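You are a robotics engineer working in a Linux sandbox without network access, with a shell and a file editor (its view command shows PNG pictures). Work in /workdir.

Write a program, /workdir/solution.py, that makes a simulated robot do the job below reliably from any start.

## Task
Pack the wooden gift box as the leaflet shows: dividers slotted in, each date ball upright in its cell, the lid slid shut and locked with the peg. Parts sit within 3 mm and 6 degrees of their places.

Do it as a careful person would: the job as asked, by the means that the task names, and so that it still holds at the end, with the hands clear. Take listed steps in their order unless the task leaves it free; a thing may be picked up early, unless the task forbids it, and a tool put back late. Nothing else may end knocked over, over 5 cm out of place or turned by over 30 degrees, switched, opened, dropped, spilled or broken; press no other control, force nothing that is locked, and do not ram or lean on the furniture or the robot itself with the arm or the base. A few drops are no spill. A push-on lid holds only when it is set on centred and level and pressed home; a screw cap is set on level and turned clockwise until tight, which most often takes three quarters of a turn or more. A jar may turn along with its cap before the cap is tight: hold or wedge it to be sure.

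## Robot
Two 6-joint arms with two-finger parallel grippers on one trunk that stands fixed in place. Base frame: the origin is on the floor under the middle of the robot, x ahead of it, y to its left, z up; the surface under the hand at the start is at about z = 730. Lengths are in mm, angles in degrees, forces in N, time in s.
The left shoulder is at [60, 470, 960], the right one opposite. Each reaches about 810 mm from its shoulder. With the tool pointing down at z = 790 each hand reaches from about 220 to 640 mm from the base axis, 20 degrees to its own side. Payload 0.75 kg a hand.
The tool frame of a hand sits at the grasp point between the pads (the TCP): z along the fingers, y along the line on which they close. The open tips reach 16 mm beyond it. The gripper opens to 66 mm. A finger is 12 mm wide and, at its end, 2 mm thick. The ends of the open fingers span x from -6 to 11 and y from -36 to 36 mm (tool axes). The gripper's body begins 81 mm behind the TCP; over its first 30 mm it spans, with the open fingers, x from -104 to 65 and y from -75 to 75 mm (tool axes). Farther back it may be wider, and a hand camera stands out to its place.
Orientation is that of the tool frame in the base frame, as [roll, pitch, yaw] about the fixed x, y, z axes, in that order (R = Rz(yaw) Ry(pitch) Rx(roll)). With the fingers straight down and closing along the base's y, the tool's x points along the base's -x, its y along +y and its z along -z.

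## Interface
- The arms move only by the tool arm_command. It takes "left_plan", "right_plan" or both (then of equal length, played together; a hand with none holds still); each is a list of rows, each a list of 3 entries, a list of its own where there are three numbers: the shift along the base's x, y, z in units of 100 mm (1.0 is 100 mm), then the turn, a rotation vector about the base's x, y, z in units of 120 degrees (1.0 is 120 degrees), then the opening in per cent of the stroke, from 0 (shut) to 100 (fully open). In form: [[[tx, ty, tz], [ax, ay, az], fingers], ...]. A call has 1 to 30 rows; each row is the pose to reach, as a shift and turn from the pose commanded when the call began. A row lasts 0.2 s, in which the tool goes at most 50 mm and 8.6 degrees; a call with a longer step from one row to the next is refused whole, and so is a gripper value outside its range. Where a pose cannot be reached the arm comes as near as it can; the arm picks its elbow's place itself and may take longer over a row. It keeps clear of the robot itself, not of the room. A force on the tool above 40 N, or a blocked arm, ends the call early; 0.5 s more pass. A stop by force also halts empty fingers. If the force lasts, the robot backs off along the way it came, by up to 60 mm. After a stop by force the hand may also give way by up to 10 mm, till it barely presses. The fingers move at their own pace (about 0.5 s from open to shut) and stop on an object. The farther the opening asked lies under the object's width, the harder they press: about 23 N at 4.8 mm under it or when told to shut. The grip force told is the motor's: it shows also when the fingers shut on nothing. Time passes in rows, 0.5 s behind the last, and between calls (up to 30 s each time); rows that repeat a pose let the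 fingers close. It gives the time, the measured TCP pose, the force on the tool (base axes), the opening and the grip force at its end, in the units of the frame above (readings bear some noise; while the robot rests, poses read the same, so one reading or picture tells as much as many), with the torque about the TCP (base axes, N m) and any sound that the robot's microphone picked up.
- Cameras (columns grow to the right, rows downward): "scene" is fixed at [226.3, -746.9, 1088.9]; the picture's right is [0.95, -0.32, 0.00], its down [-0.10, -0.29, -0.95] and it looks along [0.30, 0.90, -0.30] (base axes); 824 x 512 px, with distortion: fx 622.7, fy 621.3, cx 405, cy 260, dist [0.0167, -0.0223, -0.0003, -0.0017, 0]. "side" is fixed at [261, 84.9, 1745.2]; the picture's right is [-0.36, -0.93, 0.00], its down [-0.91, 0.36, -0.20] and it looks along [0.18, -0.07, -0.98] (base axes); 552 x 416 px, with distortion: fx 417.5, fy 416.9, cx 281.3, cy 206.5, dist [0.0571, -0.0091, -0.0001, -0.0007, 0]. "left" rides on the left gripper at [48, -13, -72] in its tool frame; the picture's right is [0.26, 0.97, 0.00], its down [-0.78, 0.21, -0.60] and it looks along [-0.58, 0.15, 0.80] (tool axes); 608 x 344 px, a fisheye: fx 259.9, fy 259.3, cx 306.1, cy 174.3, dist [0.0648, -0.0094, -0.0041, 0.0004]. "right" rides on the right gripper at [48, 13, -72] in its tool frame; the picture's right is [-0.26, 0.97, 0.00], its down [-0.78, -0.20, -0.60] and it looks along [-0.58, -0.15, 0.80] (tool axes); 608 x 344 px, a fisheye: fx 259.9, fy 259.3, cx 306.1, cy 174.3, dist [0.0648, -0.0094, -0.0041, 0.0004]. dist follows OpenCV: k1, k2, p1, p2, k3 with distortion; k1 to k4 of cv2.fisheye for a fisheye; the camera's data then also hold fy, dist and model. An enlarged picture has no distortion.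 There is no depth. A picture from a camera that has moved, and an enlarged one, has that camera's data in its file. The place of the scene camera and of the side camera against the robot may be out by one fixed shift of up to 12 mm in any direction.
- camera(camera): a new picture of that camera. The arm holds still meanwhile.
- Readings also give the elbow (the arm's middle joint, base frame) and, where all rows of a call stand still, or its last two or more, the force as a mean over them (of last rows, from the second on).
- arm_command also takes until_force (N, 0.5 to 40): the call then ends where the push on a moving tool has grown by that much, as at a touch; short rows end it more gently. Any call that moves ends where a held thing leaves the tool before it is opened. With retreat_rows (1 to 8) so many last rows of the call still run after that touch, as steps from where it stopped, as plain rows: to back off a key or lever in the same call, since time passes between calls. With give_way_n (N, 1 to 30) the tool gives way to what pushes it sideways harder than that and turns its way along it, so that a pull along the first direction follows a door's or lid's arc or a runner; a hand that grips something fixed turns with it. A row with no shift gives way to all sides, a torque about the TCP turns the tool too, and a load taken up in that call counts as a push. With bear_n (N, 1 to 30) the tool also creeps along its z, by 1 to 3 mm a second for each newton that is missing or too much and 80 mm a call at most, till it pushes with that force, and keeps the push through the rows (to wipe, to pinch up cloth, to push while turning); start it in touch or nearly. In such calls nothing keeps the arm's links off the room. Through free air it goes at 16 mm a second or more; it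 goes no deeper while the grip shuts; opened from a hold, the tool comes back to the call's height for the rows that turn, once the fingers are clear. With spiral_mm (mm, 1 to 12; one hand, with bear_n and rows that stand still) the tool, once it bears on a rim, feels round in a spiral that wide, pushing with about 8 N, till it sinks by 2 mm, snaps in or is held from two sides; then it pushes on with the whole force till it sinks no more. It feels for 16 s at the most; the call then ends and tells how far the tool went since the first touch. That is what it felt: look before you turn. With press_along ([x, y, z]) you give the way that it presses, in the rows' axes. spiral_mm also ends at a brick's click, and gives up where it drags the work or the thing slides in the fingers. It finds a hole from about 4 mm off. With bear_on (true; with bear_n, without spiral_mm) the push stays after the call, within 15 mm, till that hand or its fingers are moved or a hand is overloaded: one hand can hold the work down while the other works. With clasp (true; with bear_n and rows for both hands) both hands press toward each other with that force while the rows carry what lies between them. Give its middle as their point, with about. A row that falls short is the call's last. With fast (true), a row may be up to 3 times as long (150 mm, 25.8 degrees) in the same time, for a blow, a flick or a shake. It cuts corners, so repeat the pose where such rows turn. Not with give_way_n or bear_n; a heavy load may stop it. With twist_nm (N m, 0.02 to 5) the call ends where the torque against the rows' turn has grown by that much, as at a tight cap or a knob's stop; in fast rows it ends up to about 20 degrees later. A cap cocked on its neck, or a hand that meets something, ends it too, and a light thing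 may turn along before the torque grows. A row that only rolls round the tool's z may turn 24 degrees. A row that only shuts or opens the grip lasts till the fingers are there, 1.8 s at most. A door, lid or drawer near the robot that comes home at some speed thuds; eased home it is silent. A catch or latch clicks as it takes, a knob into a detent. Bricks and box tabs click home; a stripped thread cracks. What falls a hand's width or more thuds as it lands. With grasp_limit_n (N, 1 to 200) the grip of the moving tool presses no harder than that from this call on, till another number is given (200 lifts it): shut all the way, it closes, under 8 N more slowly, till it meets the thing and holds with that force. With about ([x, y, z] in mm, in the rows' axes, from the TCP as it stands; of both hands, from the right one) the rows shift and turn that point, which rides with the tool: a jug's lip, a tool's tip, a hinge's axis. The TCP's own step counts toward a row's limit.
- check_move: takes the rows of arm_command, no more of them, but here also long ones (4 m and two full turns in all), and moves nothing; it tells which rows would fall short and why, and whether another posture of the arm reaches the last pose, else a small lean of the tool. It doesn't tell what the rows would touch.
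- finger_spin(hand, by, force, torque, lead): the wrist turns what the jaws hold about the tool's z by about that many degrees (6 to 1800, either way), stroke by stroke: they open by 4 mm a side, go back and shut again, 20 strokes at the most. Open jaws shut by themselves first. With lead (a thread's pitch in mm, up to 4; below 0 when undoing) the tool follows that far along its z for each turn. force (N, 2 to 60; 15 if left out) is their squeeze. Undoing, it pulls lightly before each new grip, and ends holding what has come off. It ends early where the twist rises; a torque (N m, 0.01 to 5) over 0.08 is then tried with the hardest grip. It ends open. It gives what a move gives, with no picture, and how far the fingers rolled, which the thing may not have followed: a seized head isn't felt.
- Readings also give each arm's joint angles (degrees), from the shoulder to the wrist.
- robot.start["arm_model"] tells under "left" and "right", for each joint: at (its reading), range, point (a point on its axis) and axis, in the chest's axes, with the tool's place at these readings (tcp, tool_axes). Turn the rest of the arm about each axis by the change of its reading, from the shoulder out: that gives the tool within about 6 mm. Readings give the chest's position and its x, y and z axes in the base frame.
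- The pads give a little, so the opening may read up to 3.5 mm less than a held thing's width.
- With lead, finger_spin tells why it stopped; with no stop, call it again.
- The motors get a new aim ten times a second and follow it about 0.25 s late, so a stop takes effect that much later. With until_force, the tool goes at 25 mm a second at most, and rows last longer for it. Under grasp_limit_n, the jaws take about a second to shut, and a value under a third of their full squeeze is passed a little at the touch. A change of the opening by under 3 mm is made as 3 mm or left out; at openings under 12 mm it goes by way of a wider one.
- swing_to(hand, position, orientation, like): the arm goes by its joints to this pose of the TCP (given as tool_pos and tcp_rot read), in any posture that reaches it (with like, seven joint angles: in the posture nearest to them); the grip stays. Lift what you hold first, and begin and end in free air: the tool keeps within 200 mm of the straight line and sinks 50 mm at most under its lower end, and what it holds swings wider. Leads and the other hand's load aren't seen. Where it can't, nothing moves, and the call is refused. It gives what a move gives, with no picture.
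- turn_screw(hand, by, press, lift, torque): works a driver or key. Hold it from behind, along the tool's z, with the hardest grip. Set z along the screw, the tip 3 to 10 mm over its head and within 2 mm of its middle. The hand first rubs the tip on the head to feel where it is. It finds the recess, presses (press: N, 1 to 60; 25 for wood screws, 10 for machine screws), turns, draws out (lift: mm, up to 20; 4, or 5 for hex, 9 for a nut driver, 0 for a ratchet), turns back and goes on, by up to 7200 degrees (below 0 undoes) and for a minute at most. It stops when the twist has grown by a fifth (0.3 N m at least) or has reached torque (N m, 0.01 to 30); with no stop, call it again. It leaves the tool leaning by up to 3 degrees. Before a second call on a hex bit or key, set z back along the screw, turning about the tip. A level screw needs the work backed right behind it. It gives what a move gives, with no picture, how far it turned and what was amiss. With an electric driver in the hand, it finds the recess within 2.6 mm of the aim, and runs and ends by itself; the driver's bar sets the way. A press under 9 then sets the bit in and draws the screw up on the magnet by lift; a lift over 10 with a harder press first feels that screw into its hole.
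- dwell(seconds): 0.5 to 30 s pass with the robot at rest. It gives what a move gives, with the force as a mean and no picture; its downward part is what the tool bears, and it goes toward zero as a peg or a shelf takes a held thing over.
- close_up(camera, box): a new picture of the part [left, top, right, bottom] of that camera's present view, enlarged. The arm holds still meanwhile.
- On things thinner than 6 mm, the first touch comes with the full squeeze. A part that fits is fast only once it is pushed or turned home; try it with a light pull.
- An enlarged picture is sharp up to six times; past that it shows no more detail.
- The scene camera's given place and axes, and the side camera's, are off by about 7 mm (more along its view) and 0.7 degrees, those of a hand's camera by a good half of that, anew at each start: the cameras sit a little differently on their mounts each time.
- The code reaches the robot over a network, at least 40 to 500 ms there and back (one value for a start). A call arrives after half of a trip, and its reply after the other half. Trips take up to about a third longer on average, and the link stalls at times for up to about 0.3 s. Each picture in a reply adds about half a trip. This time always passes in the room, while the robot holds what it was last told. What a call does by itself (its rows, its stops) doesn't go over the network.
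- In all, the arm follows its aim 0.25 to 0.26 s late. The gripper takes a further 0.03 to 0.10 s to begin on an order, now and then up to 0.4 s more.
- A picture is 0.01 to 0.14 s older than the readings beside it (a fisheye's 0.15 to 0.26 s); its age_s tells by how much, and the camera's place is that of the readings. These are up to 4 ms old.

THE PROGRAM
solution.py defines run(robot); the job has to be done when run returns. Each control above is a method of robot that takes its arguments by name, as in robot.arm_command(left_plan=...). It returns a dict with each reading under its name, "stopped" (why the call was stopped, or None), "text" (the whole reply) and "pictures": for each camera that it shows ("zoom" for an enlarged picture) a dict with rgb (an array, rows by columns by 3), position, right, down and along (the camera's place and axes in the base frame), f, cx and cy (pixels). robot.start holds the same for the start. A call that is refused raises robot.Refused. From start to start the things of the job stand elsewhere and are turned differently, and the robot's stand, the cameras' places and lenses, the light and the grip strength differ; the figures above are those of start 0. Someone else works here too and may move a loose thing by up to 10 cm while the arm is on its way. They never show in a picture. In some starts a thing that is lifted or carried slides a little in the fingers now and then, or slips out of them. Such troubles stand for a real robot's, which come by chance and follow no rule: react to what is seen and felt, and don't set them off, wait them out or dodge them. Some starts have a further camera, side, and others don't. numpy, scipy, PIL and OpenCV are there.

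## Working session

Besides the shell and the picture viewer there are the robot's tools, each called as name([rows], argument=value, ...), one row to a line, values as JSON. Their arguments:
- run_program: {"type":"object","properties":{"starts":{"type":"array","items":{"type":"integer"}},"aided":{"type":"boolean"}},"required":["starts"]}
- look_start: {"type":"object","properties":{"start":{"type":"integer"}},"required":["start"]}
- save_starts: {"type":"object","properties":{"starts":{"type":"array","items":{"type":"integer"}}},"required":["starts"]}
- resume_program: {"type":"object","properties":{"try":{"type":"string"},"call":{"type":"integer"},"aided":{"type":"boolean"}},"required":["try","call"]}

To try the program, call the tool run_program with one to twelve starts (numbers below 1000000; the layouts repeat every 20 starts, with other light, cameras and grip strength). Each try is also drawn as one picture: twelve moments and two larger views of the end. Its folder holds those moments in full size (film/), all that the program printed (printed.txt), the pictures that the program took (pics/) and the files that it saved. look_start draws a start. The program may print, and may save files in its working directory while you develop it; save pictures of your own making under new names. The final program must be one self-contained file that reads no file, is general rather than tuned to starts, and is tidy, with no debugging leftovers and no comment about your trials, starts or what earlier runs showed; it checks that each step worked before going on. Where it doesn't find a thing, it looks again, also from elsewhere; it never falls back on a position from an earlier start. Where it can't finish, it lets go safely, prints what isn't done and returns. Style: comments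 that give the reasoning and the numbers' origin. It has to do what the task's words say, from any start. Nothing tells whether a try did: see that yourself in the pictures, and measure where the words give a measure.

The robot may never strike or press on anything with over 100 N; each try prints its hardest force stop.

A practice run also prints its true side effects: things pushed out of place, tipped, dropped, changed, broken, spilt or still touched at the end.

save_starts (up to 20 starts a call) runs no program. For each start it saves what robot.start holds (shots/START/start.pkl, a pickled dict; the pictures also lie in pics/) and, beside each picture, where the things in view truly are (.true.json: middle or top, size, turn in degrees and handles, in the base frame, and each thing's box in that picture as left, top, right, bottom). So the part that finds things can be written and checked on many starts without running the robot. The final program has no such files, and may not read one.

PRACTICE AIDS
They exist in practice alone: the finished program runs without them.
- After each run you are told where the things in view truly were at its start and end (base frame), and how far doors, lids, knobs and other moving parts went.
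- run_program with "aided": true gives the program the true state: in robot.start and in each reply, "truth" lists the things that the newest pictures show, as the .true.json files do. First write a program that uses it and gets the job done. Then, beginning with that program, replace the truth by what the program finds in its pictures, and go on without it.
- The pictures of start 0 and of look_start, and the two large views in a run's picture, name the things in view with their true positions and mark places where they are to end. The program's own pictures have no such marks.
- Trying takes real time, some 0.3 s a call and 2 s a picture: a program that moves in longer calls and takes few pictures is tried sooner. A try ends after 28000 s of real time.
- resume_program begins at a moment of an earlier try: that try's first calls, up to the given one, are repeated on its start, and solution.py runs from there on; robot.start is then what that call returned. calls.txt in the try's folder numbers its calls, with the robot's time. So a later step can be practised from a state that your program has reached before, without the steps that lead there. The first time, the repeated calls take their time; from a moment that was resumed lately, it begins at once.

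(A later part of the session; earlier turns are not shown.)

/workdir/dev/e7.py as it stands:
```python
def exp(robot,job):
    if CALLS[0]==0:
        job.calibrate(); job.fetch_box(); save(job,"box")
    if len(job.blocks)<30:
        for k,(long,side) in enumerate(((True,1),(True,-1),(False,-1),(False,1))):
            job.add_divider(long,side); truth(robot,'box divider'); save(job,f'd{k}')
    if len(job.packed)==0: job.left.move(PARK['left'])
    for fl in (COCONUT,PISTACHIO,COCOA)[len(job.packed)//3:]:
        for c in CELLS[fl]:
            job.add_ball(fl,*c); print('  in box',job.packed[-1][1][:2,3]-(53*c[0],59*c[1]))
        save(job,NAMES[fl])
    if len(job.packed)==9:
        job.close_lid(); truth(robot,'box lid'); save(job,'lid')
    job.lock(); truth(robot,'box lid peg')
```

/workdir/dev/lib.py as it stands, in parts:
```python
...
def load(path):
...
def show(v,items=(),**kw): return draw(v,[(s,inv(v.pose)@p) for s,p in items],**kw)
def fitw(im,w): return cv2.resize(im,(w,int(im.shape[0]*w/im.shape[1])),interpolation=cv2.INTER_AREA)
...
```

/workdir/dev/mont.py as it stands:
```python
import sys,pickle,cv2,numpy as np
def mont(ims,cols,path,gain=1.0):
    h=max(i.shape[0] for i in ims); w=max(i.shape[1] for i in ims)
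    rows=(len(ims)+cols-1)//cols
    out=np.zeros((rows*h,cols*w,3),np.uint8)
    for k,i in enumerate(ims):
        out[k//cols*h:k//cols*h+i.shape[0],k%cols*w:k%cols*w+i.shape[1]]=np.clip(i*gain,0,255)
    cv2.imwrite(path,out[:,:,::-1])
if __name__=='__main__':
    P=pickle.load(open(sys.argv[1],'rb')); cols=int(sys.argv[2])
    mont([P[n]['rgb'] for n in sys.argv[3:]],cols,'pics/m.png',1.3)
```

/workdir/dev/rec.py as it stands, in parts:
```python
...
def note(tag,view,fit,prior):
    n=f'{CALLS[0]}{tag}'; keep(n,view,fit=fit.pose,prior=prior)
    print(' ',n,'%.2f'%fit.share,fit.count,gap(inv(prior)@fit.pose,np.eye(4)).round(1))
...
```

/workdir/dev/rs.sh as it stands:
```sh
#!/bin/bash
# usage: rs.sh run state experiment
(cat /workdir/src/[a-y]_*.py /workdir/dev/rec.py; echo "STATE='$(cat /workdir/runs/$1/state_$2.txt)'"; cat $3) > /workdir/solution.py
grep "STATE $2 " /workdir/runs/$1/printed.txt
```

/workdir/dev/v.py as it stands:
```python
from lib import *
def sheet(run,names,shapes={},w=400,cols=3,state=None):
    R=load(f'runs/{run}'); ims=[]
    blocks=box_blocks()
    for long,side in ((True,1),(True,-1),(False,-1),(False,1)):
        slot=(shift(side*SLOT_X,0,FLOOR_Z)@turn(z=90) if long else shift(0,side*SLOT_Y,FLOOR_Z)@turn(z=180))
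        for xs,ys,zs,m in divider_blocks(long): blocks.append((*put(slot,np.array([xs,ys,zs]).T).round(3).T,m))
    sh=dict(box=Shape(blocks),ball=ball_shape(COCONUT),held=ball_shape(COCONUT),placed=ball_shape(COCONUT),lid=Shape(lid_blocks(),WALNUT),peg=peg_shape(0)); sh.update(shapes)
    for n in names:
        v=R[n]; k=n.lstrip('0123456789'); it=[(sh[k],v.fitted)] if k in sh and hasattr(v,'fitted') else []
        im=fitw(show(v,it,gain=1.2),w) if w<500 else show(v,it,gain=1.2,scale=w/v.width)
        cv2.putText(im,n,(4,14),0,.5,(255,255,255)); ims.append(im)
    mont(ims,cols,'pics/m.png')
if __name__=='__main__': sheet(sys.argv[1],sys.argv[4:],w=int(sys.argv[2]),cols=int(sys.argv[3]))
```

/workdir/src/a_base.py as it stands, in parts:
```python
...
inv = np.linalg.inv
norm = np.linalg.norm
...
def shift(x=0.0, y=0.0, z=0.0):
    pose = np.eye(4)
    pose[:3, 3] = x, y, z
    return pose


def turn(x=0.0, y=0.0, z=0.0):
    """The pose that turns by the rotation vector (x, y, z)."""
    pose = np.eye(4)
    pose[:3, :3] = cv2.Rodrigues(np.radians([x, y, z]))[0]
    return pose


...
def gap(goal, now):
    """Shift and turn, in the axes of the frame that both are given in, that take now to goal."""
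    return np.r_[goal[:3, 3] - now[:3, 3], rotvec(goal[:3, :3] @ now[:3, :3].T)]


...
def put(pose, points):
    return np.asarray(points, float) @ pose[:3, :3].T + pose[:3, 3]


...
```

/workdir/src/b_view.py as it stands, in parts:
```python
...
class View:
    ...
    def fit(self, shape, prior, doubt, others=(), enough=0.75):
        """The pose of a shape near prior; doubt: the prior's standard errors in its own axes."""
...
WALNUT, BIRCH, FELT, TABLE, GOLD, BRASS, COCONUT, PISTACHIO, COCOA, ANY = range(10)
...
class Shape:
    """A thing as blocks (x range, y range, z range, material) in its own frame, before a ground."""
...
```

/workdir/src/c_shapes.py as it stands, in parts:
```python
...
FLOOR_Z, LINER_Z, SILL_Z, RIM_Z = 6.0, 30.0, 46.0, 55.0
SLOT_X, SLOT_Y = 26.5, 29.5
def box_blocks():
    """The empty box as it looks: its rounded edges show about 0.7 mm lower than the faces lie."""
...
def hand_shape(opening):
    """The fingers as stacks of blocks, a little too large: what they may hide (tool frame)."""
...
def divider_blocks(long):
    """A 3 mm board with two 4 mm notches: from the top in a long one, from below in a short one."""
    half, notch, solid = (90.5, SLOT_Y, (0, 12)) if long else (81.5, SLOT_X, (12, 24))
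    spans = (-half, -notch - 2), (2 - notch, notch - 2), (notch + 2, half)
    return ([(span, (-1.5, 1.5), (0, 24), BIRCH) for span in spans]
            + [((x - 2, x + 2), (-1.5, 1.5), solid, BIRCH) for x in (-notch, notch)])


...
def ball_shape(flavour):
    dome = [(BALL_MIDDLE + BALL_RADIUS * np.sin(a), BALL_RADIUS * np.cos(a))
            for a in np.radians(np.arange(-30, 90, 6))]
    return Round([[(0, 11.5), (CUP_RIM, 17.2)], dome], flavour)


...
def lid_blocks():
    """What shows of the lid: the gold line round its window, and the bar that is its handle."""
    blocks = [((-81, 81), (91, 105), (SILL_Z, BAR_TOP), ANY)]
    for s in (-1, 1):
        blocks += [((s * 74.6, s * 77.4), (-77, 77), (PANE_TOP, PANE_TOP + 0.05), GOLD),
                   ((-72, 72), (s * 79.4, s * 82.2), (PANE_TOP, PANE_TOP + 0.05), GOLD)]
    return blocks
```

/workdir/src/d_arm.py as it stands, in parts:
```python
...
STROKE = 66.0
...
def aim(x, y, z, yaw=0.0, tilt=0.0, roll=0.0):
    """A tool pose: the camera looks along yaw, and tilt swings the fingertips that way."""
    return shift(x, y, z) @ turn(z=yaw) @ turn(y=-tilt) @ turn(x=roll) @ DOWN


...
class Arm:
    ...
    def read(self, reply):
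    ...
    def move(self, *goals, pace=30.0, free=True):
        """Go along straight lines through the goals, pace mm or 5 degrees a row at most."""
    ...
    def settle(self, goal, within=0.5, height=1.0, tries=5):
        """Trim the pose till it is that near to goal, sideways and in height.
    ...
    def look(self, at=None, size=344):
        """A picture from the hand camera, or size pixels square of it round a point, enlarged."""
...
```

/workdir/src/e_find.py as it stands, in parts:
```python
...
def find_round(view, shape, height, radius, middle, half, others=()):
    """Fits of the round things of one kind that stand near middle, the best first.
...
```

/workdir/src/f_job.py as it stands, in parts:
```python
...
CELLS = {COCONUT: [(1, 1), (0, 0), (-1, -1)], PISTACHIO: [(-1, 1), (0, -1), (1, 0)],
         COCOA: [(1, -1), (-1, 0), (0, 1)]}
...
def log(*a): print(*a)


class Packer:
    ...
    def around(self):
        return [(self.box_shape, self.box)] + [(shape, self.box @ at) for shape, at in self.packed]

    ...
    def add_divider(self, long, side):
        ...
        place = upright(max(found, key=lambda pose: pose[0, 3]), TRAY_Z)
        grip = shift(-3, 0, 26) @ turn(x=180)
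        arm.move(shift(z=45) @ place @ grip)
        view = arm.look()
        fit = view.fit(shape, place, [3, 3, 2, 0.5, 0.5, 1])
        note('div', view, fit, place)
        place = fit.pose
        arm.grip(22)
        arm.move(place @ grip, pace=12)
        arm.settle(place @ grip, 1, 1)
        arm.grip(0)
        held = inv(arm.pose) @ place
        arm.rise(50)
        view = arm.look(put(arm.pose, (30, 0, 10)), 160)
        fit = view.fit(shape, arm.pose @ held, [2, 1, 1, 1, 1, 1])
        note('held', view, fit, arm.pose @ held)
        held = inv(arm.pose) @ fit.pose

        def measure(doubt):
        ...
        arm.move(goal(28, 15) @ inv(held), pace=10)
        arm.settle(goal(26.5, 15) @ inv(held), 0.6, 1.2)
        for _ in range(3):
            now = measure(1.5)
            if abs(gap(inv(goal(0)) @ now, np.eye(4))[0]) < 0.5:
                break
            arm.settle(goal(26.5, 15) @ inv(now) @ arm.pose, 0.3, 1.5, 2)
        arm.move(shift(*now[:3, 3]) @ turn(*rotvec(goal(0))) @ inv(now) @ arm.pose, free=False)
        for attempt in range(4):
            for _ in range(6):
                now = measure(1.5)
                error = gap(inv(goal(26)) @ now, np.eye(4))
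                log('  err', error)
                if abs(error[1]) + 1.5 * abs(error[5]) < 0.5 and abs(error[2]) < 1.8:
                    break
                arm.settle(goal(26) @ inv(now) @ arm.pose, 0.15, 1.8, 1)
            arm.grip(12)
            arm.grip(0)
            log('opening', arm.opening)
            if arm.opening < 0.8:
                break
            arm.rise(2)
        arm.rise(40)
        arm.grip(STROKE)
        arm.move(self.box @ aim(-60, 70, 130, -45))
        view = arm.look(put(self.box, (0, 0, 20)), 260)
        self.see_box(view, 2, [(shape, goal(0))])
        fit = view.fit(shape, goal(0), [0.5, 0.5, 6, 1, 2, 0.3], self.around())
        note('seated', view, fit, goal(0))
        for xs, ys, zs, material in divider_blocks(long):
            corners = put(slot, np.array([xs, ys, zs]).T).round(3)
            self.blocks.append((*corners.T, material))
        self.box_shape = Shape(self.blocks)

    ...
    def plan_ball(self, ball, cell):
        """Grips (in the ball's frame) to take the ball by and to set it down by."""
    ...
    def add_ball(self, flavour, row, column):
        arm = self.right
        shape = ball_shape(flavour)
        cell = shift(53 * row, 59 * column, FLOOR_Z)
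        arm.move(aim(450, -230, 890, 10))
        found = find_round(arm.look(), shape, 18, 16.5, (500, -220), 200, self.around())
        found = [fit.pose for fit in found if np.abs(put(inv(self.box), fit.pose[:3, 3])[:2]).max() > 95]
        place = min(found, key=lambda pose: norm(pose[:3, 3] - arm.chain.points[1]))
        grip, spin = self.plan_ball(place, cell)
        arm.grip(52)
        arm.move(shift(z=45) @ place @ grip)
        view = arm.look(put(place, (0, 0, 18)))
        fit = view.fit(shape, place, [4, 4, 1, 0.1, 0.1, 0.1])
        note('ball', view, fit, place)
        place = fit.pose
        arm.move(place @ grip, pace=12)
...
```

View /workdir/start0/pics/000_scene.png

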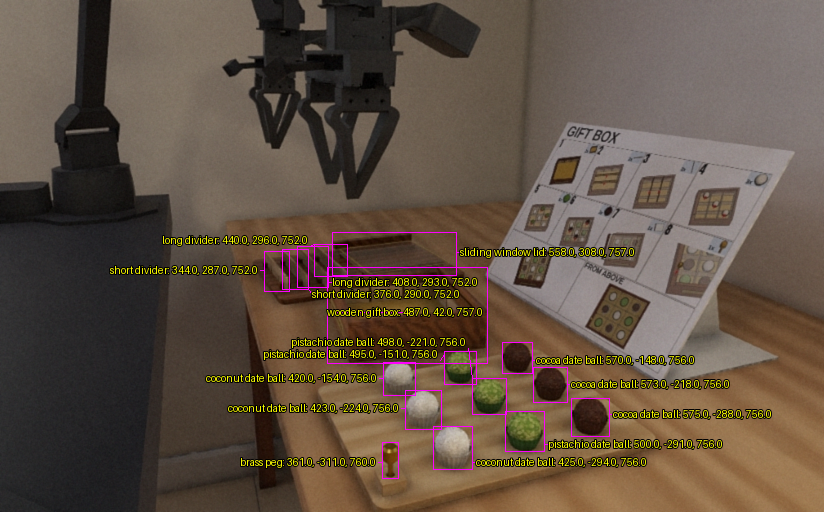

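```bash
cd /workdir && ls runs/014_start3 runs/014_start3/film | head -40; cat shots/3/pics/*scene*.true.json | python3 -c "
import json,sys
d=json.load(sys.stdin)
for t in (d if isinstance(d,list) else d.get('things',d)): print(t)
"; tail -5 runs/014_start3/calls.txt
```

```text
runs/014_start3:
calls.txt
film
film.png
out.pkl
pics
printed.txt
solution.py
state_coconut.txt

runs/014_start3/film:
00_267s.png
01_267s.png
02_282s.png
03_298s.png
04_314s.png
05_333s.png
06_371s.png
07_391s.png
08_412s.png
09_437s.png
10_460s.png
11_471s.png
{'name': 'wooden gift box', 'centre': [479.0, 50.0, 757.0], 'size': [205.0, 182.0, 55.0], 'yaw': -89.0, 'tilt': 0, 'foot_top_z': [730.0, 785.0], 'box': [314, 198, 507, 337]}
{'name': 'long divider', 'centre': [419.0, 290.0, 752.0], 'size': [181.0, 3.0, 24.0], 'yaw': -90.0, 'tilt': 0, 'foot_top_z': [740.0, 764.0], 'box': [292, 165, 328, 223]}
{'name': 'short divider', 'centre': [355.0, 290.0, 752.0], 'size': [163.0, 3.0, 24.0], 'yaw': -90.0, 'tilt': 0, 'foot_top_z': [740.0, 764.0], 'box': [255, 173, 283, 231]}
{'name': 'long divider', 'centre': [451.0, 290.0, 752.0], 'size': [181.0, 3.0, 24.0], 'yaw': -90.0, 'tilt': 0, 'foot_top_z': [740.0, 764.0], 'box': [311, 161, 349, 218]}
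{'name': 'short divider', 'centre': [387.0, 290.0, 752.0], 'size': [163.0, 3.0, 24.0], 'yaw': -90.0, 'tilt': 0, 'foot_top_z': [740.0, 764.0], 'box': [274, 170, 305, 227]}
{'name': 'coconut date ball', 'centre': [448.0, -135.0, 756.0], 'size': [35.0, 35.0, 33.0], 'yaw': -90.0, 'tilt': 0, 'foot_top_z': [740.0, 773.0], 'box': [429, 333, 462, 367]}
{'name': 'coconut date ball', 'centre': [448.0, -205.0, 756.0], 'size': [35.0, 35.0, 33.0], 'yaw': -90.0, 'tilt': 0, 'foot_top_z': [740.0, 773.0], 'box': [459, 372, 494, 410]}
{'name': 'coconut date ball', 'centre': [448.0, -275.0, 756.0], 'size': [35.0, 35.0, 33.0], 'yaw': -90.0, 'tilt': 0, 'foot_top_z': [740.0, 773.0], 'box': [493, 419, 531, 460]}
{'name': 'pistachio date ball', 'centre': [523.0, -135.0, 756.0], 'size': [35.0, 35.0, 33.0], 'yaw': -90.0, 'tilt': 0, 'foot_top_z': [740.0, 773.0], 'box': [490, 317, 522, 350]}
{'name': 'pistachio date ball', 'centre': [523.0, -205.0, 756.0], 'size': [35.0, 35.0, 33.0], 'yaw': -90.0, 'tilt': 0, 'foot_top_z': [740.0, 773.0], 'box': [522, 354, 557, 389]}
{'name': 'pistachio date ball', 'centre': [523.0, -275.0, 756.0], 'size': [35.0, 35.0, 33.0], 'yaw': -90.0, 'tilt': 0, 'foot_top_z': [740.0, 773.0], 'box': [561, 398, 598, 436]}
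{'name': 'cocoa date ball', 'centre': [598.0, -135.0, 756.0], 'size': [35.0, 35.0, 33.0], 'yaw': -90.0, 'tilt': 0, 'foot_top_z': [740.0, 773.0], 'box': [546, 302, 578, 334]}
{'name': 'cocoa date ball', 'centre': [598.0, -205.0, 756.0], 'size': [35.0, 35.0, 33.0], 'yaw': -90.0, 'tilt': 0, 'foot_top_z': [740.0, 773.0], 'box': [582, 337, 616, 372]}
{'name': 'cocoa date ball', 'centre': [598.0, -275.0, 756.0], 'size': [35.0, 35.0, 33.0], 'yaw': -90.0, 'tilt': 0, 'foot_top_z': [740.0, 773.0], 'box': [623, 377, 660, 415]}
{'name': 'sliding window lid', 'centre': [570.0, 290.0, 757.0], 'size': [199.0, 170.0, 14.0], 'yaw': -90.0, 'tilt': 0, 'foot_top_z': [750.0, 764.0], 'box': [332, 142, 473, 213]}
{'name': 'brass peg', 'centre': [383.0, -291.0, 760.0], 'size': [14.0, 14.0, 40.0], 'yaw': -90.0, 'tilt': 0, 'foot_top_z': [740.0, 780.0], 'box': [450, 447, 466, 478]}
332 464.1 s arm_command
333 464.1 s close_up
334 466.1 s arm_command
335 470.7 s arm_command
336 470.8 s camera
```

```bash
cd /workdir && python3 - <<'E'
s=open('src/f_job.py').read()
old=s[s.index("        arm.move(aim(450, -230, 890, 10))\n"):s.index("        place = min(found, key=lambda pose: norm(pose[:3, 3] - arm.chain.points[1]))")]
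new='''        arm.fingers = 100
        for pose in (aim(450, -230, 890, 10), aim(500, -180, 890, 0, 10), aim(430, -300, 890, 20)):
            arm.move(pose)
            found = find_round(arm.look(), shape, 18, 16.5, (500, -220), 200, self.around())
            found = [fit.pose for fit in found if np.abs(put(inv(self.box), fit.pose[:3, 3])[:2]).max() > 95]
            log('found', len(found))
            if found:
                break
'''
s=s.replace(old,new); open('src/f_job.py','w').write(s)
E
dev/rs.sh 014_start3 coconut dev/e7.py
```

```text
STATE coconut 283
```

resume_program(try="014_start3", call=283, aided=true)

```text
start 3: the program ran to its end; ended at 501 s after 70 calls; force stops 0; side effects: none; picture: runs/015_start3/film.png
truly, at the start (base frame, mm): wooden gift box middle [479.0, 50.0, 757.0], turned -89.0 degrees; long divider middle [419.0, 290.0, 752.0], turned -90.0 degrees; short divider middle [355.0, 290.0, 752.0], turned -90.0 degrees; long divider middle [451.0, 290.0, 752.0], turned -90.0 degrees; short divider middle [387.0, 290.0, 752.0], turned -90.0 degrees; coconut date ball middle [448.0, -135.0, 756.0], turned -90.0 degrees; coconut date ball middle [448.0, -205.0, 756.0], turned -90.0 degrees; coconut date ball middle [448.0, -275.0, 756.0], turned -90.0 degrees; pistachio date ball middle [523.0, -135.0, 756.0], turned -90.0 degrees; pistachio date ball middle [523.0, -205.0, 756.0], turned -90.0 degrees; pistachio date ball middle [523.0, -275.0, 756.0], turned -90.0 degrees; cocoa date ball middle [598.0, -135.0, 756.0], turned -90.0 degrees; cocoa date ball middle [598.0, -205.0, 756.0], turned -90.0 degrees; cocoa date ball middle [598.0, -275.0, 756.0], turned -90.0 degrees; sliding window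 lid middle [570.0, 290.0, 757.0], turned -90.0 degrees; brass peg middle [383.0, -291.0, 760.0], turned -90.0 degrees
truly, at the end (base frame, mm): wooden gift box middle [386.0, 27.0, 757.0], turned -89.0 degrees; long divider middle [360.0, 24.0, 748.0], turned -89.0 degrees; short divider middle [386.0, 55.0, 748.0], turned 1.0 degrees; long divider middle [413.0, 25.0, 748.0], turned -89.0 degrees; short divider middle [387.0, -5.0, 748.0], turned 1.0 degrees; coconut date ball middle [335.0, -36.0, 752.0], turned -130.0 degrees; coconut date ball middle [387.0, 25.0, 752.0], turned -124.0 degrees; coconut date ball middle [439.0, 87.0, 752.0], turned -75.0 degrees; pistachio date ball middle [513.0, -215.0, 756.0], turned -89.0 degrees; pistachio date ball middle [388.0, -34.0, 752.0], turned -28.0 degrees; pistachio date ball middle [332.0, 82.0, 752.0], turned -111.0 degrees; cocoa date ball middle [598.0, -135.0, 756.0], turned -90.0 degrees; cocoa date ball middle [598.0, -205.0, 756.0], turned -90.0 degrees; cocoa date ball middle [598.0, -275.0, 756.0], turned -90.0 degrees; sliding window lid middle [570.0, 290.0, 757.0], turned -90.0 degrees; brass peg middle [383.0, -291.0, 760.0], turned -90.0 degrees
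found 2
plan (0, 15, 5) 1.3
  288ball 0.89 70 [ 0.3  0.1  0.3 -0.   0.   0. ]
grip 32.4 4.1
  295held 0.82 37 [-0.1 -0.9 -1.4 -0.  -0.  -0. ]
  298box 0.78 256 [ 0.  -0.1 -1.2  0.1 -0.5 -0.1]
  298held 0.77 23 [-0.   0.  -0.2 -0.   0.  -0. ]
  306box 0.87 163 [-0.4 -0.2 -0.2  0.4 -0.1  0.1]
  306held 0.70 14 [ 1.1  0.2  0.2 -0.   0.   0. ]
  err [ 1.45 -1.73 -0.38 -0.61 -0.05 -0.15]
  308box 0.91 172 [ 0.2  0.   0.2 -0.   0.1  0. ]
  308held 0.85 17 [ 1.1  0.2  0.3 -0.   0.   0. ]
  err [-1.36  0.14 -0.41 -0.38 -0.14  0.18]
  310box 0.92 174 [-0.2 -0.1  0.3 -0.   0.1 -0.1]
  310held 0.85 17 [ 1.3  0.4  0.4 -0.   0.  -0. ]
  err [-0.87  0.82 -0.87  0.05  0.1  -0.03]
  314box 0.76 323 [-0.  -1.1 -1.8 -0.2 -0.   0.2]
  314placed 0.48 31 [ 1.2 -0.9  0.   0.   0.   0. ]
  in box [ 0.75 -1.33]
found 1
plan (90, 0, 0) 1.2
  320ball 0.89 76 [ 1.   1.5 -0.  -0.  -0.  -0. ]
grip 32.4 4.2
  324held 0.74 31 [-1.  -0.6 -1.   0.  -0.   0. ]
  327box 0.73 166 [ 1.4  0.7  3.1  0.1  0.6 -0.1]
  327held 0.52 16 [ 0.1 -0.  -0.1  0.   0.   0. ]
  330box 0.60 88 [-0.4 -0.1 -0.3 -0.1  0.1 -0. ]
  330held 0.50 22 [-0.1 -0.3 -0.5  0.   0.  -0. ]
  err [ 0.2   0.2  -1.05 -0.02  0.01  0.01]
  333box 0.75 268 [ 0.6  0.7 -0.2  0.2 -0.6  0.2]
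  333placed 0.54 47 [ 0.4 -0.4  0.3 -0.  -0.  -0. ]
  in box [0.57 0.13]
found 0
found 1
plan (0, 20, 0) 2.8
  341ball 0.00 0 [ 0.  0.  0. -0. -0. -0.]
grip 0.0 0.7
  346held 0.00 0 [ 0. -0. -0.  0.  0.  0.]
  349box 0.94 240 [-1.6  1.2 -0.3  0.1 -0.2 -0. ]
  349held 0.25 4 [ 3.5  2.8  0.8 -0.   0.  -0. ]
  353box 0.75 55 [-0.3 -0.6  0.7 -0.1  0.2 -0.1]
Traceback (most recent call last):
  File "solution.py", line 1076, in add_ball
    now = measure(1.5)
  File "solution.py", line 1064, in measure
    self.see_box(view, doubt, [(shape, arm.pose @ held)])
    ~~~~~~~~~~~~^^^^^^^^^^^^^^^^^^^^^^^^^^^^^^^^^^^^^^^^^
  File "solution.py", line 867, in see_box
    raise Trouble("the box isn't where it was")
<run_path>.Trouble: the box isn't where it was
```

```bash
cd /workdir && ls runs/015_start3/pics | tail -20; python3 - <<'E'
import sys; sys.path.insert(0,'dev')
from lib import *
R=load('runs/015_start3')
print(R['341ball'].prior[:3,3], R['320ball'].prior[:3,3],R['288ball'].prior[:3,3])
import glob
fs=[f for f in sorted(glob.glob('runs/015_start3/pics/*right.png'))]
print(fs)
ims=[fitw(cv2.imread(f)[:,:,::-1].copy(),600) for f in fs[-2:]]+[fitw(R['341ball'].rgb,340)]
mont(ims,2,'pics/m.png')
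E
```

```text
370_zoom.json
370_zoom.png
373_zoom.json
373_zoom.png
377_zoom.json
377_zoom.png
380_zoom.json
380_zoom.png
383_right.json
383_right.png
385_right.json
385_right.png
388_zoom.json
388_zoom.png
394_zoom.json
394_zoom.png
397_zoom.json
397_zoom.png
401_zoom.json
401_zoom.png
[ 518.86 -132.01  741.21] [ 519.41 -203.08  740.82] [ 520.11 -272.18  740.83]
['runs/015_start3/pics/329_right.png', 'runs/015_start3/pics/363_right.png', 'runs/015_start3/pics/383_right.png', 'runs/015_start3/pics/385_right.png']
```

View /workdir/pics/m.png

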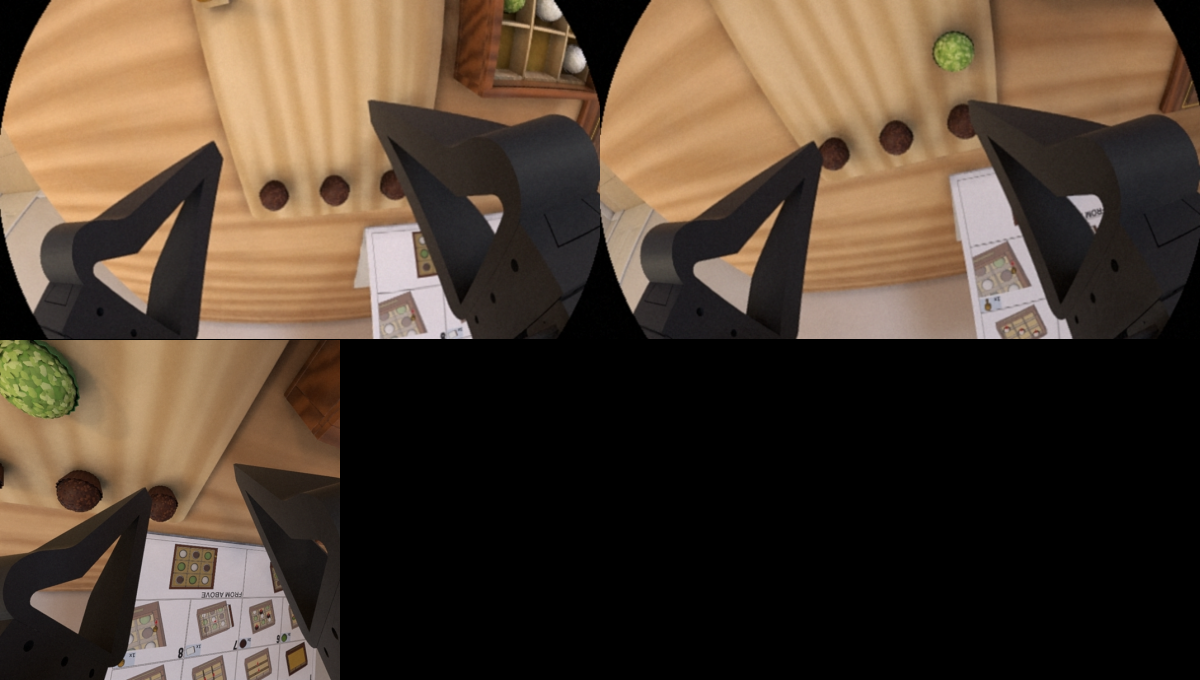

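```bash
cd /workdir && python3 - <<'E'
s=open('src/f_job.py').read()
old=s[s.index("        arm.fingers = 100\n        for pose in (aim(450"):s.index("        arm.move(place @ grip, pace=12)\n        arm.settle(place @ grip, 0.8, 1)\n        arm.grip(0, grasp_limit_n=4)")]
new='''        for attempt in range(4):
            arm.fingers = 100
            for pose in (aim(500, -215, 890, 0, 5), aim(450, -170, 890, 10), aim(430, -300, 890, 20)):
                arm.move(pose)
                found = find_round(arm.look(), shape, 18, 16.5, (500, -220), 200, self.around())
                found = [fit.pose for fit in found if np.abs(put(inv(self.box), fit.pose[:3, 3])[:2]).max() > 95]
                log('found', len(found))
                if found:
                    break
            place = min(found, key=lambda pose: norm(pose[:3, 3] - arm.chain.points[1]))
            grip, spin = self.plan_ball(place, cell)
            arm.fingers = 100 * 52 / STROKE
            arm.move(shift(z=45) @ place @ grip)
            view = arm.look(put(place, (0, 0, 18)))
            fit = view.fit(shape, place, [4, 4, 1, 0.1, 0.1, 0.1])
            note('ball', view, fit, place)
            if fit.share > 0.5 and fit.count > 30:
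                break
        place = fit.pose
'''
s=s.replace(old,new); open('src/f_job.py','w').write(s)
E
dev/rs.sh 014_start3 coconut dev/e7.py
```

```text
STATE coconut 283
```

resume_program(try="014_start3", call=283, aided=true)

```text
start 3: the program ran to its end; ended at 728 s after 224 calls; force stops 0; side effects: gift peg is still touched; picture: runs/016_start3/film.png
truly, at the start (base frame, mm): wooden gift box middle [479.0, 50.0, 757.0], turned -89.0 degrees; long divider middle [419.0, 290.0, 752.0], turned -90.0 degrees; short divider middle [355.0, 290.0, 752.0], turned -90.0 degrees; long divider middle [451.0, 290.0, 752.0], turned -90.0 degrees; short divider middle [387.0, 290.0, 752.0], turned -90.0 degrees; coconut date ball middle [448.0, -135.0, 756.0], turned -90.0 degrees; coconut date ball middle [448.0, -205.0, 756.0], turned -90.0 degrees; coconut date ball middle [448.0, -275.0, 756.0], turned -90.0 degrees; pistachio date ball middle [523.0, -135.0, 756.0], turned -90.0 degrees; pistachio date ball middle [523.0, -205.0, 756.0], turned -90.0 degrees; pistachio date ball middle [523.0, -275.0, 756.0], turned -90.0 degrees; cocoa date ball middle [598.0, -135.0, 756.0], turned -90.0 degrees; cocoa date ball middle [598.0, -205.0, 756.0], turned -90.0 degrees; cocoa date ball middle [598.0, -275.0, 756.0], turned -90.0 degrees; sliding window lid middle [570.0, 290.0, 757.0], turned -90.0 degrees; brass peg middle [383.0, -291.0, 760.0], turned -90.0 degrees
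truly, at the end (base frame, mm): wooden gift box middle [387.0, 25.0, 757.0], turned -89.0 degrees; long divider middle [360.0, 23.0, 748.0], turned -89.0 degrees; short divider middle [387.0, 53.0, 748.0], turned 1.0 degrees; long divider middle [414.0, 23.0, 748.0], turned -89.0 degrees; short divider middle [387.0, -7.0, 748.0], turned 1.0 degrees; coconut date ball middle [335.0, -37.0, 752.0], turned -130.0 degrees; coconut date ball middle [387.0, 23.0, 752.0], turned -124.0 degrees; coconut date ball middle [440.0, 85.0, 752.0], turned -76.0 degrees; pistachio date ball middle [442.0, 25.0, 752.0], turned -136.0 degrees; pistachio date ball middle [387.0, -35.0, 752.0], turned -30.0 degrees; pistachio date ball middle [334.0, 82.0, 752.0], turned -112.0 degrees; cocoa date ball middle [386.0, 82.0, 752.0], turned -91.0 degrees; cocoa date ball middle [335.0, 21.0, 752.0], turned -116.0 degrees; cocoa date ball middle [441.0, -36.0, 752.0], turned -116.0 degrees; sliding window lid middle [387.0, 28.0, 783.0], turned -89.0 degrees; brass peg middle [331.0, 118.0, 828.0], turned -52.0 degrees
d 0.73 293 [ 0.2 -0.7 -0.4  0.1  0.3 -0.1]
  nose 194 [ 0.1  -1.81  2.03] [-0.05  0.3   0.12] [-1.3, 0.1, -2.3]
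  466box 0.81 228 [-0.2 -0.2 -0.4 -0.   0.1 -0. ]
  466lid 0.76 312 [ 0.4  1.   0.9 -0.3 -0.3 -0. ]
  nose 194 [ 2.43 -0.5   2.68] [-0.35 -0.8   0.03] [0.9, -0.5, -3.4]
  468box 0.83 237 [-0.2 -0.1 -0.3 -0.   0.  -0. ]
  468lid 0.76 304 [ 0.  -0.   0.3 -0.2 -0.1 -0. ]
  nose 194 [ 2.14 -0.45  2.81] [-0.39 -0.72  0.24] [-0.7, 0.2, -3.5]
  470box 0.84 240 [-0.1 -0.2 -0.2 -0.   0.  -0. ]
  470lid 0.79 311 [ 0.6  0.   0.3 -0.1 -0.2  0.1]
  nose 194 [1.48 0.09 2.95] [-0.3  -0.64  0.25] [-4.2, 1.3, -3.1]
  472box 0.82 234 [-0.1 -0.1 -0.2 -0.   0.   0. ]
  472lid 0.79 314 [ 0.   0.4 -0.2  0.  -0.3 -0.1]
  nose 194 [1.17 0.51 2.92] [-0.28 -0.94  0.18] [-3.0, 0.6, -3.9]
  474box 0.84 240 [-0.1 -0.1 -0.2 -0.  -0.  -0. ]
  474lid 0.84 325 [ 0.  -0.2 -0.4  0.3 -0.1  0.2]
  nose 194 [-0.83 -0.97  0.63] [ 0.17  0.08 -0.07] [-2.5, 0.7, -0.6]
  476box 0.84 241 [-0.1 -0.1 -0.2 -0.  -0.  -0. ]
  476lid 0.84 323 [-0.2  0.  -0.1  0.1  0.1  0. ]
  nose 194 [-0.54 -1.12  0.62] [ 0.24  0.05 -0.03] [-0.8, 0.4, -3.5]
  478box 0.82 236 [ 0.  0. -0.  0.  0.  0.]
  478lid 0.83 329 [ 0.7 -1.1 -0.5 -0.5 -0.6 -0.4]
  nose 170 [-0.9  -0.99 -0.03] [-0.48 -0.33 -0.59] [2.0, -1.0, -2.6]
  480box 0.76 218 [ 0.   0.  -0.1  0.  -0.  -0. ]
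  480lid 0.82 305 [ 0.9 -0.3  0.5 -0.5 -0.5 -0.1]
  nose 130 [-0.25  0.42  0.14] [-0.54 -0.28 -0.17] [-1.1, 0.5, -2.8]
  482box 0.75 214 [ 0.4 -0.2 -0.1 -0.   0.  -0.1]
  482lid 0.63 309 [ 0.2  0.5  0.7 -0.1 -0.3  0.3]
  nose 70 [ 0.07  0.61 -0.98] [ 0.07 -0.22  0.19] [1.4, -0.3, -1.4]
pushed [ 1.84 -5.34 -1.12  0.5   0.19  0.16] [-3.2, 5.0, -1.1]
  493box 0.63 266 [ 2.4  1.   3.4  0.2 -0.5 -0. ]
  493lid 0.53 295 [ 0.7  0.6 -0.1  0.1 -0.1 -0.1]
  T [('woode', [387.0, 25.0, 757.0], -89.0, 0), ('slidi', [387.0, 28.0, 783.0], -89.0, 0)]
STATE lid 494
tilt 18
  499peg 0.80 75 [ 0.4  0.4 -0.2 -0.4 -0.   0. ]
  502peg 0.82 84 [ 0.1 -0.  -0.2  0.2  0.3  0. ]
grip 12.6
  505peg 1.00 42 [0.8 0.2 0.4 0.  0.  0. ]
  507box 0.34 71 [-2.2  7.2 -0.9 -0.4 -0.2 -0.2]
Traceback (most recent call last):
  File "solution.py", line 1223, in lock
    measure(4)
    ~~~~~~~^^^
  File "solution.py", line 1215, in measure
    self.see_box(view, doubt, [(shape, arm.pose @ held)])
    ~~~~~~~~~~~~^^^^^^^^^^^^^^^^^^^^^^^^^^^^^^^^^^^^^^^^^
  File "solution.py", line 867, in see_box
    raise Trouble("the box isn't where it was")
<run_path>.Trouble: the box isn't where it was
```

```bash
cd /workdir && grep -n -A22 "STATE cocoa" runs/016_start3/printed.txt | cut -c1-150; grep -E "in box|plan|found" runs/016_start3/printed.txt | tr '\n' ';'; cd dev; python3 - <<'E'
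from lib import *
R=load('../runs/016_start3'); print([k for k in R if k[0]=='4' and int(k[:3])>440 or k[0]=='5'])
E
```

```text
108:STATE cocoa 443
109-  446lid 0.58 413 [15.9 -9.8 -1.6  0.9  0.9 -0.2]
110-  448lid 0.83 218 [-1.9 -2.3 -1.7  0.5 -0.   0.2]
111-  455lid 0.90 139 [ 0.3 -0.1 -0.3  0.2  0.   0. ]
112-grip 13.3
113-  458lid 0.88 193 [ 0.3  0.1 -0.6 -0.7 -0.8  0. ]
114-  462box 0.81 231 [ 0.3 -0.6 -0.4  0.2  0.8  0.2]
115-  462lid 0.77 346 [-2.  -0.2 -0.9  0.1 -0.1 -0.2]
116-  464box 0.82 230 [-0.3 -0.3 -0.5 -0.   0.  -0. ]
117-  464lid 0.73 293 [ 0.2 -0.7 -0.4  0.1  0.3 -0.1]
118-  nose 194 [ 0.1  -1.81  2.03] [-0.05  0.3   0.12] [-1.3, 0.1, -2.3]
119-  466box 0.81 228 [-0.2 -0.2 -0.4 -0.   0.1 -0. ]
120-  466lid 0.76 312 [ 0.4  1.   0.9 -0.3 -0.3 -0. ]
121-  nose 194 [ 2.43 -0.5   2.68] [-0.35 -0.8   0.03] [0.9, -0.5, -3.4]
122-  468box 0.83 237 [-0.2 -0.1 -0.3 -0.   0.  -0. ]
123-  468lid 0.76 304 [ 0.  -0.   0.3 -0.2 -0.1 -0. ]
124-  nose 194 [ 2.14 -0.45  2.81] [-0.39 -0.72  0.24] [-0.7, 0.2, -3.5]
125-  470box 0.84 240 [-0.1 -0.2 -0.2 -0.   0.  -0. ]
126-  470lid 0.79 311 [ 0.6  0.   0.3 -0.1 -0.2  0.1]
127-  nose 194 [1.48 0.09 2.95] [-0.3  -0.64  0.25] [-4.2, 1.3, -3.1]
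128-  472box 0.82 234 [-0.1 -0.1 -0.2 -0.   0.   0. ]
129-  472lid 0.79 314 [ 0.   0.4 -0.2  0.  -0.3 -0.1]
130-  nose 194 [1.17 0.51 2.92] [-0.28 -0.94  0.18] [-3.0, 0.6, -3.9]
found 3;plan (0, 15, 5) 1.3;  in box [1.57 0.53];found 2;plan (90, 0, 0) 1.2;  in box [-0.29  0.57];found 1;plan (-10, 20, 5) 2.7;  in box [0.86 0.88];found 2;plan (0, 5, -5) 0.7;found 2;plan (0, 5, -5) 0.7;  in box [-0.2  -0.77];found 1;plan (0, 5, 0) 3.9;  in box [ 0.84 -0.72];found 0;found 1;plan (30, 20, 0) 1.0;  in box [-0.73  0.26];['442box', '442placed', '446lid', '448lid', '455lid', '458lid', '462box', '462lid', '464box', '464lid', '466box', '466lid', '468box', '468lid', '470box', '470lid', '472box', '472lid', '474box', '474lid', '476box', '476lid', '478box', '478lid', '480box', '480lid', '482box', '482lid', '493box', '493lid', '499peg', '502peg', '505peg', '507box']
```

View /workdir/runs/016_start3/film.png

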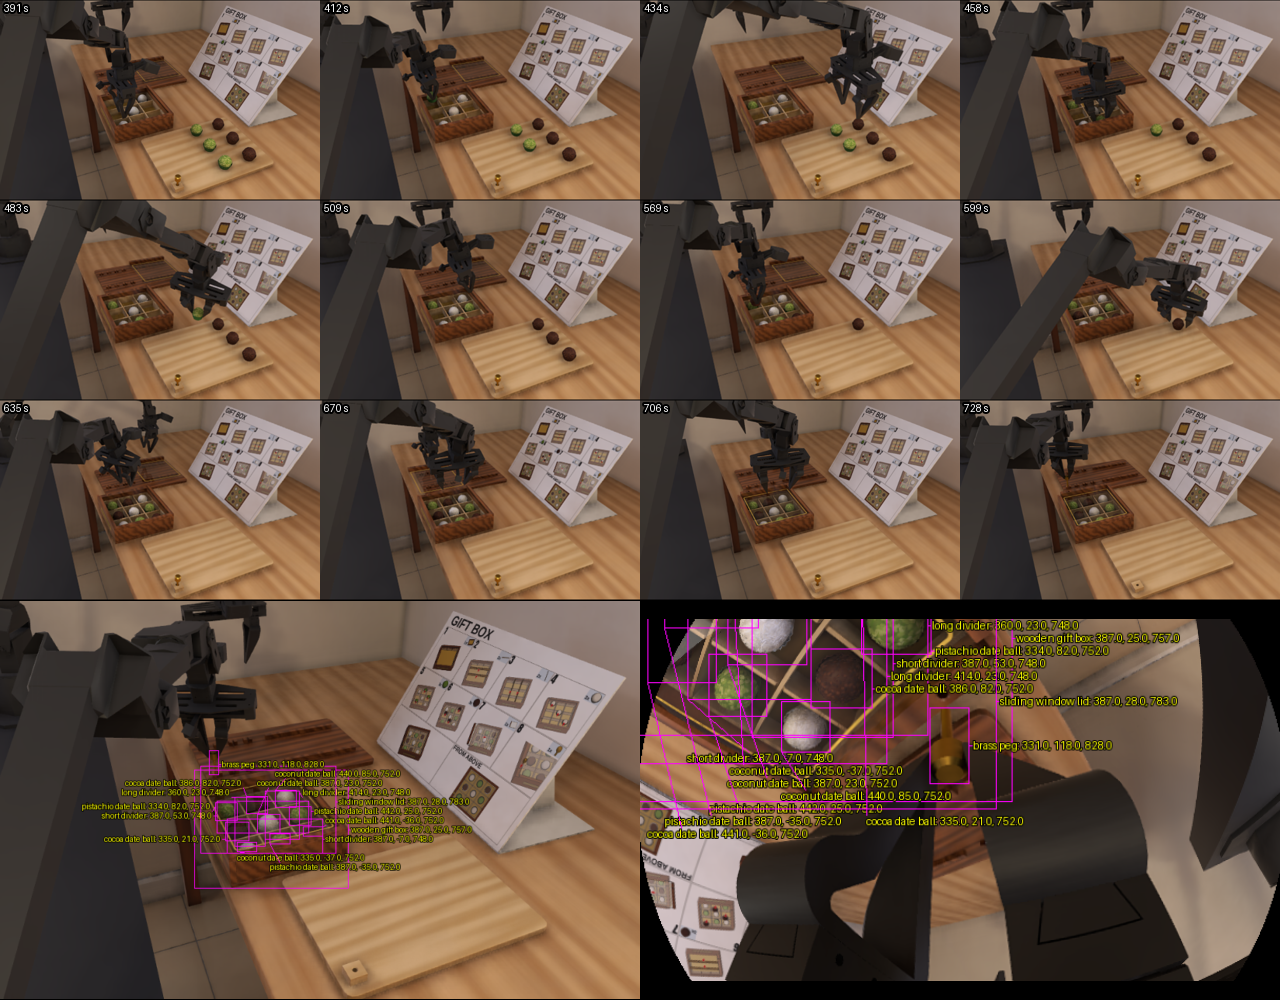

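```bash
cd /workdir && PYTHONPATH=dev python3 dev/v.py 016_start3 400 3 446lid 455lid 464lid 476lid 482lid 493lid 502peg 505peg 507box
```

```text
Traceback (most recent call last):
  File "/workdir/dev/v.py", line 1, in <module>
    from lib import *
  File "/workdir/dev/lib.py", line 3, in <module>
    for f in sorted(glob.glob('/workdir/src/[a-y]_*.py')): exec(compile(open(f).read(),f,'exec'))
                                                           ~~~~^^^^^^^^^^^^^^^^^^^^^^^^^^^^^^^^^^
  File "/workdir/src/a_base.py", line 3, in <module>
    import cv2
ModuleNotFoundError: No module named 'cv2'
```

View /workdir/pics/m.png

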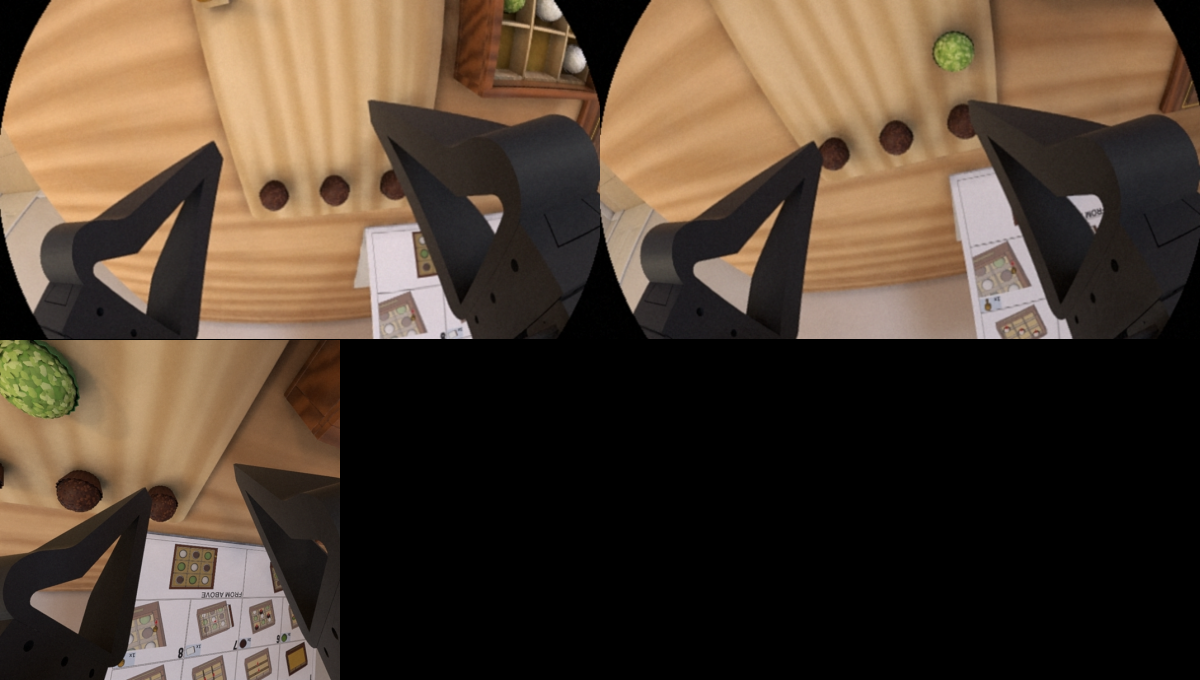

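```bash
cd /workdir && python3 dev/v.py 016_start3 400 3 446lid 455lid 464lid 476lid 482lid 493lid 502peg 505peg 507box && echo ok
```

```text
ok
```

View /workdir/pics/m.png

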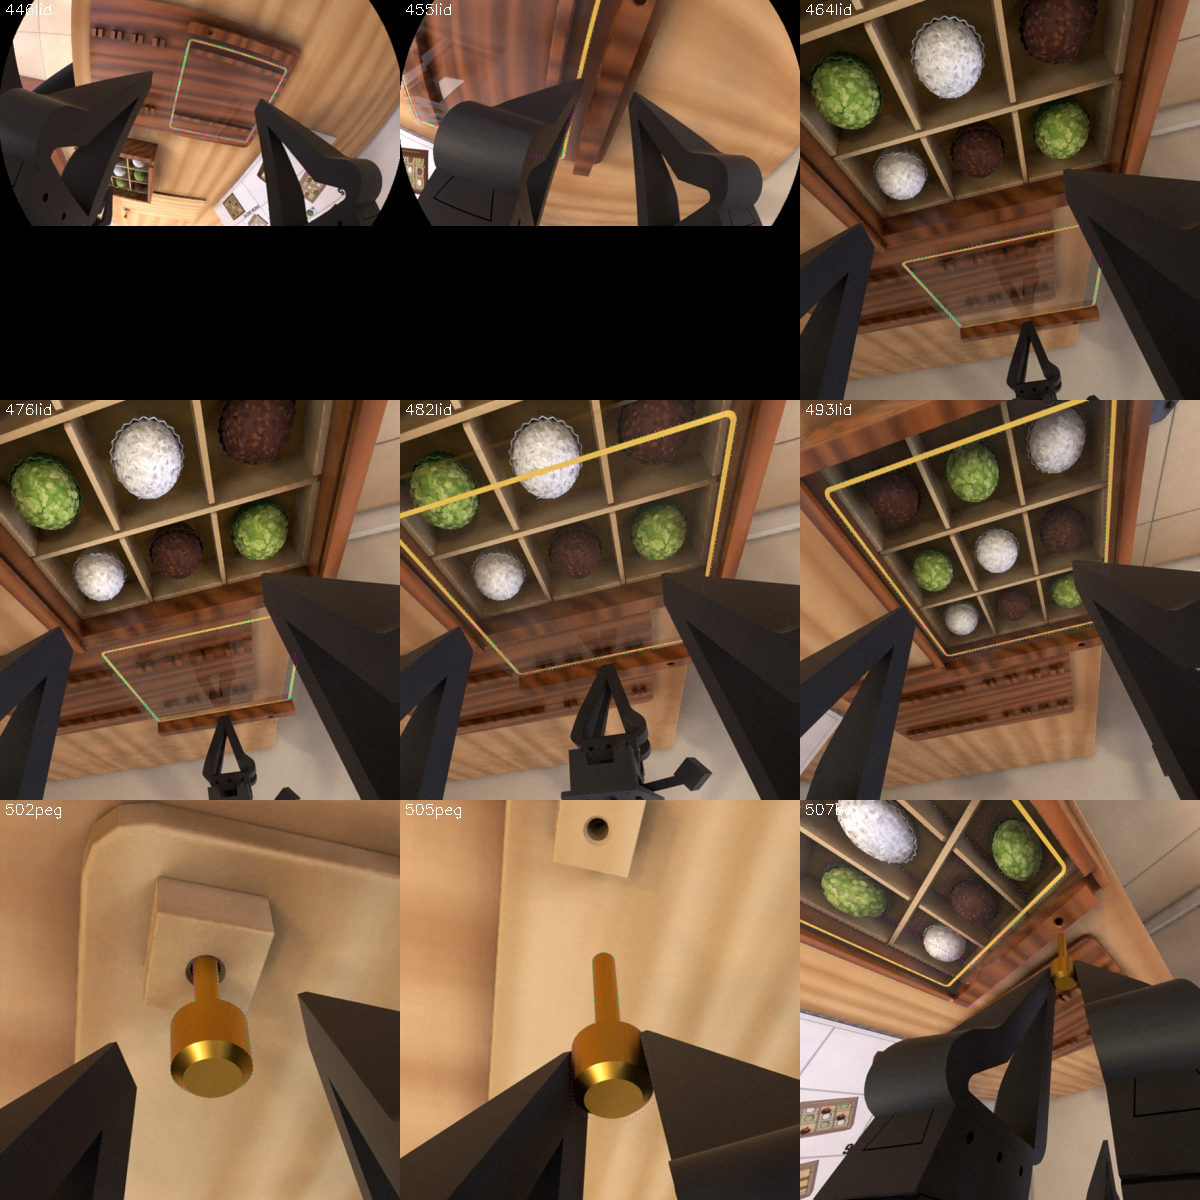

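```bash
cd /workdir && cat > dev/a9.py <<'E'
from lib import *
R=load('runs/016_start3')
blocks=box_blocks()
for long,side in ((True,1),(True,-1),(False,-1),(False,1)):
    slot=(shift(side*SLOT_X,0,FLOOR_Z)@turn(z=90) if long else shift(0,side*SLOT_Y,FLOOR_Z)@turn(z=180))
    for xs,ys,zs,m in divider_blocks(long): blocks.append((*put(slot,np.array([xs,ys,zs]).T).round(3).T,m))
balls=[(ball_shape(f),shift(53*r,59*c,6)) for f in CELLS for r,c in CELLS[f]]
lid=Shape(lid_blocks(),WALNUT); both=Shape(blocks+lid_blocks())
ims=[]
for n,op in (('493box',66),('507box',12.6)):
    v=R[n]; v.hands=[(hand_shape(op),v.tool)]
    for name,sh,oth in (('lid',lid,[(Shape(blocks),v.prior)]),('both',both,[]),('box',Shape(blocks),[(lid,v.prior)])):
        f=v.fit(sh,v.prior,[5,5,3,1,1,2],oth+[(s,v.prior@p) for s,p in balls])
        print(n,name,round(f.share,2),f.count,gap(inv(v.prior)@f.pose,np.eye(4)),f.spread)
        if name=='both': ims.append(show(v,[(sh,f.pose)],scale=600/v.width,gain=1.2))
mont(ims,2,'pics/m.png')
E
python3 dev/a9.py
```

```text
493box lid 0.52 279 [ 2.71  1.04  2.1  -0.16 -0.52  0.07] [0.07 0.08 0.08 0.06 0.14 0.05]
493box both 0.57 549 [ 2.42  1.43  3.21  0.34 -0.43  0.11] [0.04 0.06 0.07 0.04 0.09 0.04]
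493box box 0.58 228 [ 2.37  1.18  3.39  0.16 -0.44 -0.04] [0.06 0.1  0.1  0.07 0.13 0.06]
507box lid 0.81 278 [-0.14 -2.01 -3.08 -0.83 -1.23 -0.26] [0.69 0.27 1.01 0.26 0.71 0.23]
507box both 0.68 417 [-1.11 -1.05 -1.83 -0.6  -0.46 -0.12] [0.13 0.07 0.18 0.11 0.11 0.06]
507box box 0.28 60 [-0.4   7.06 -0.44 -0.01  1.52  0.39] [0.95 0.85 0.98 0.4  0.36 0.45]
```

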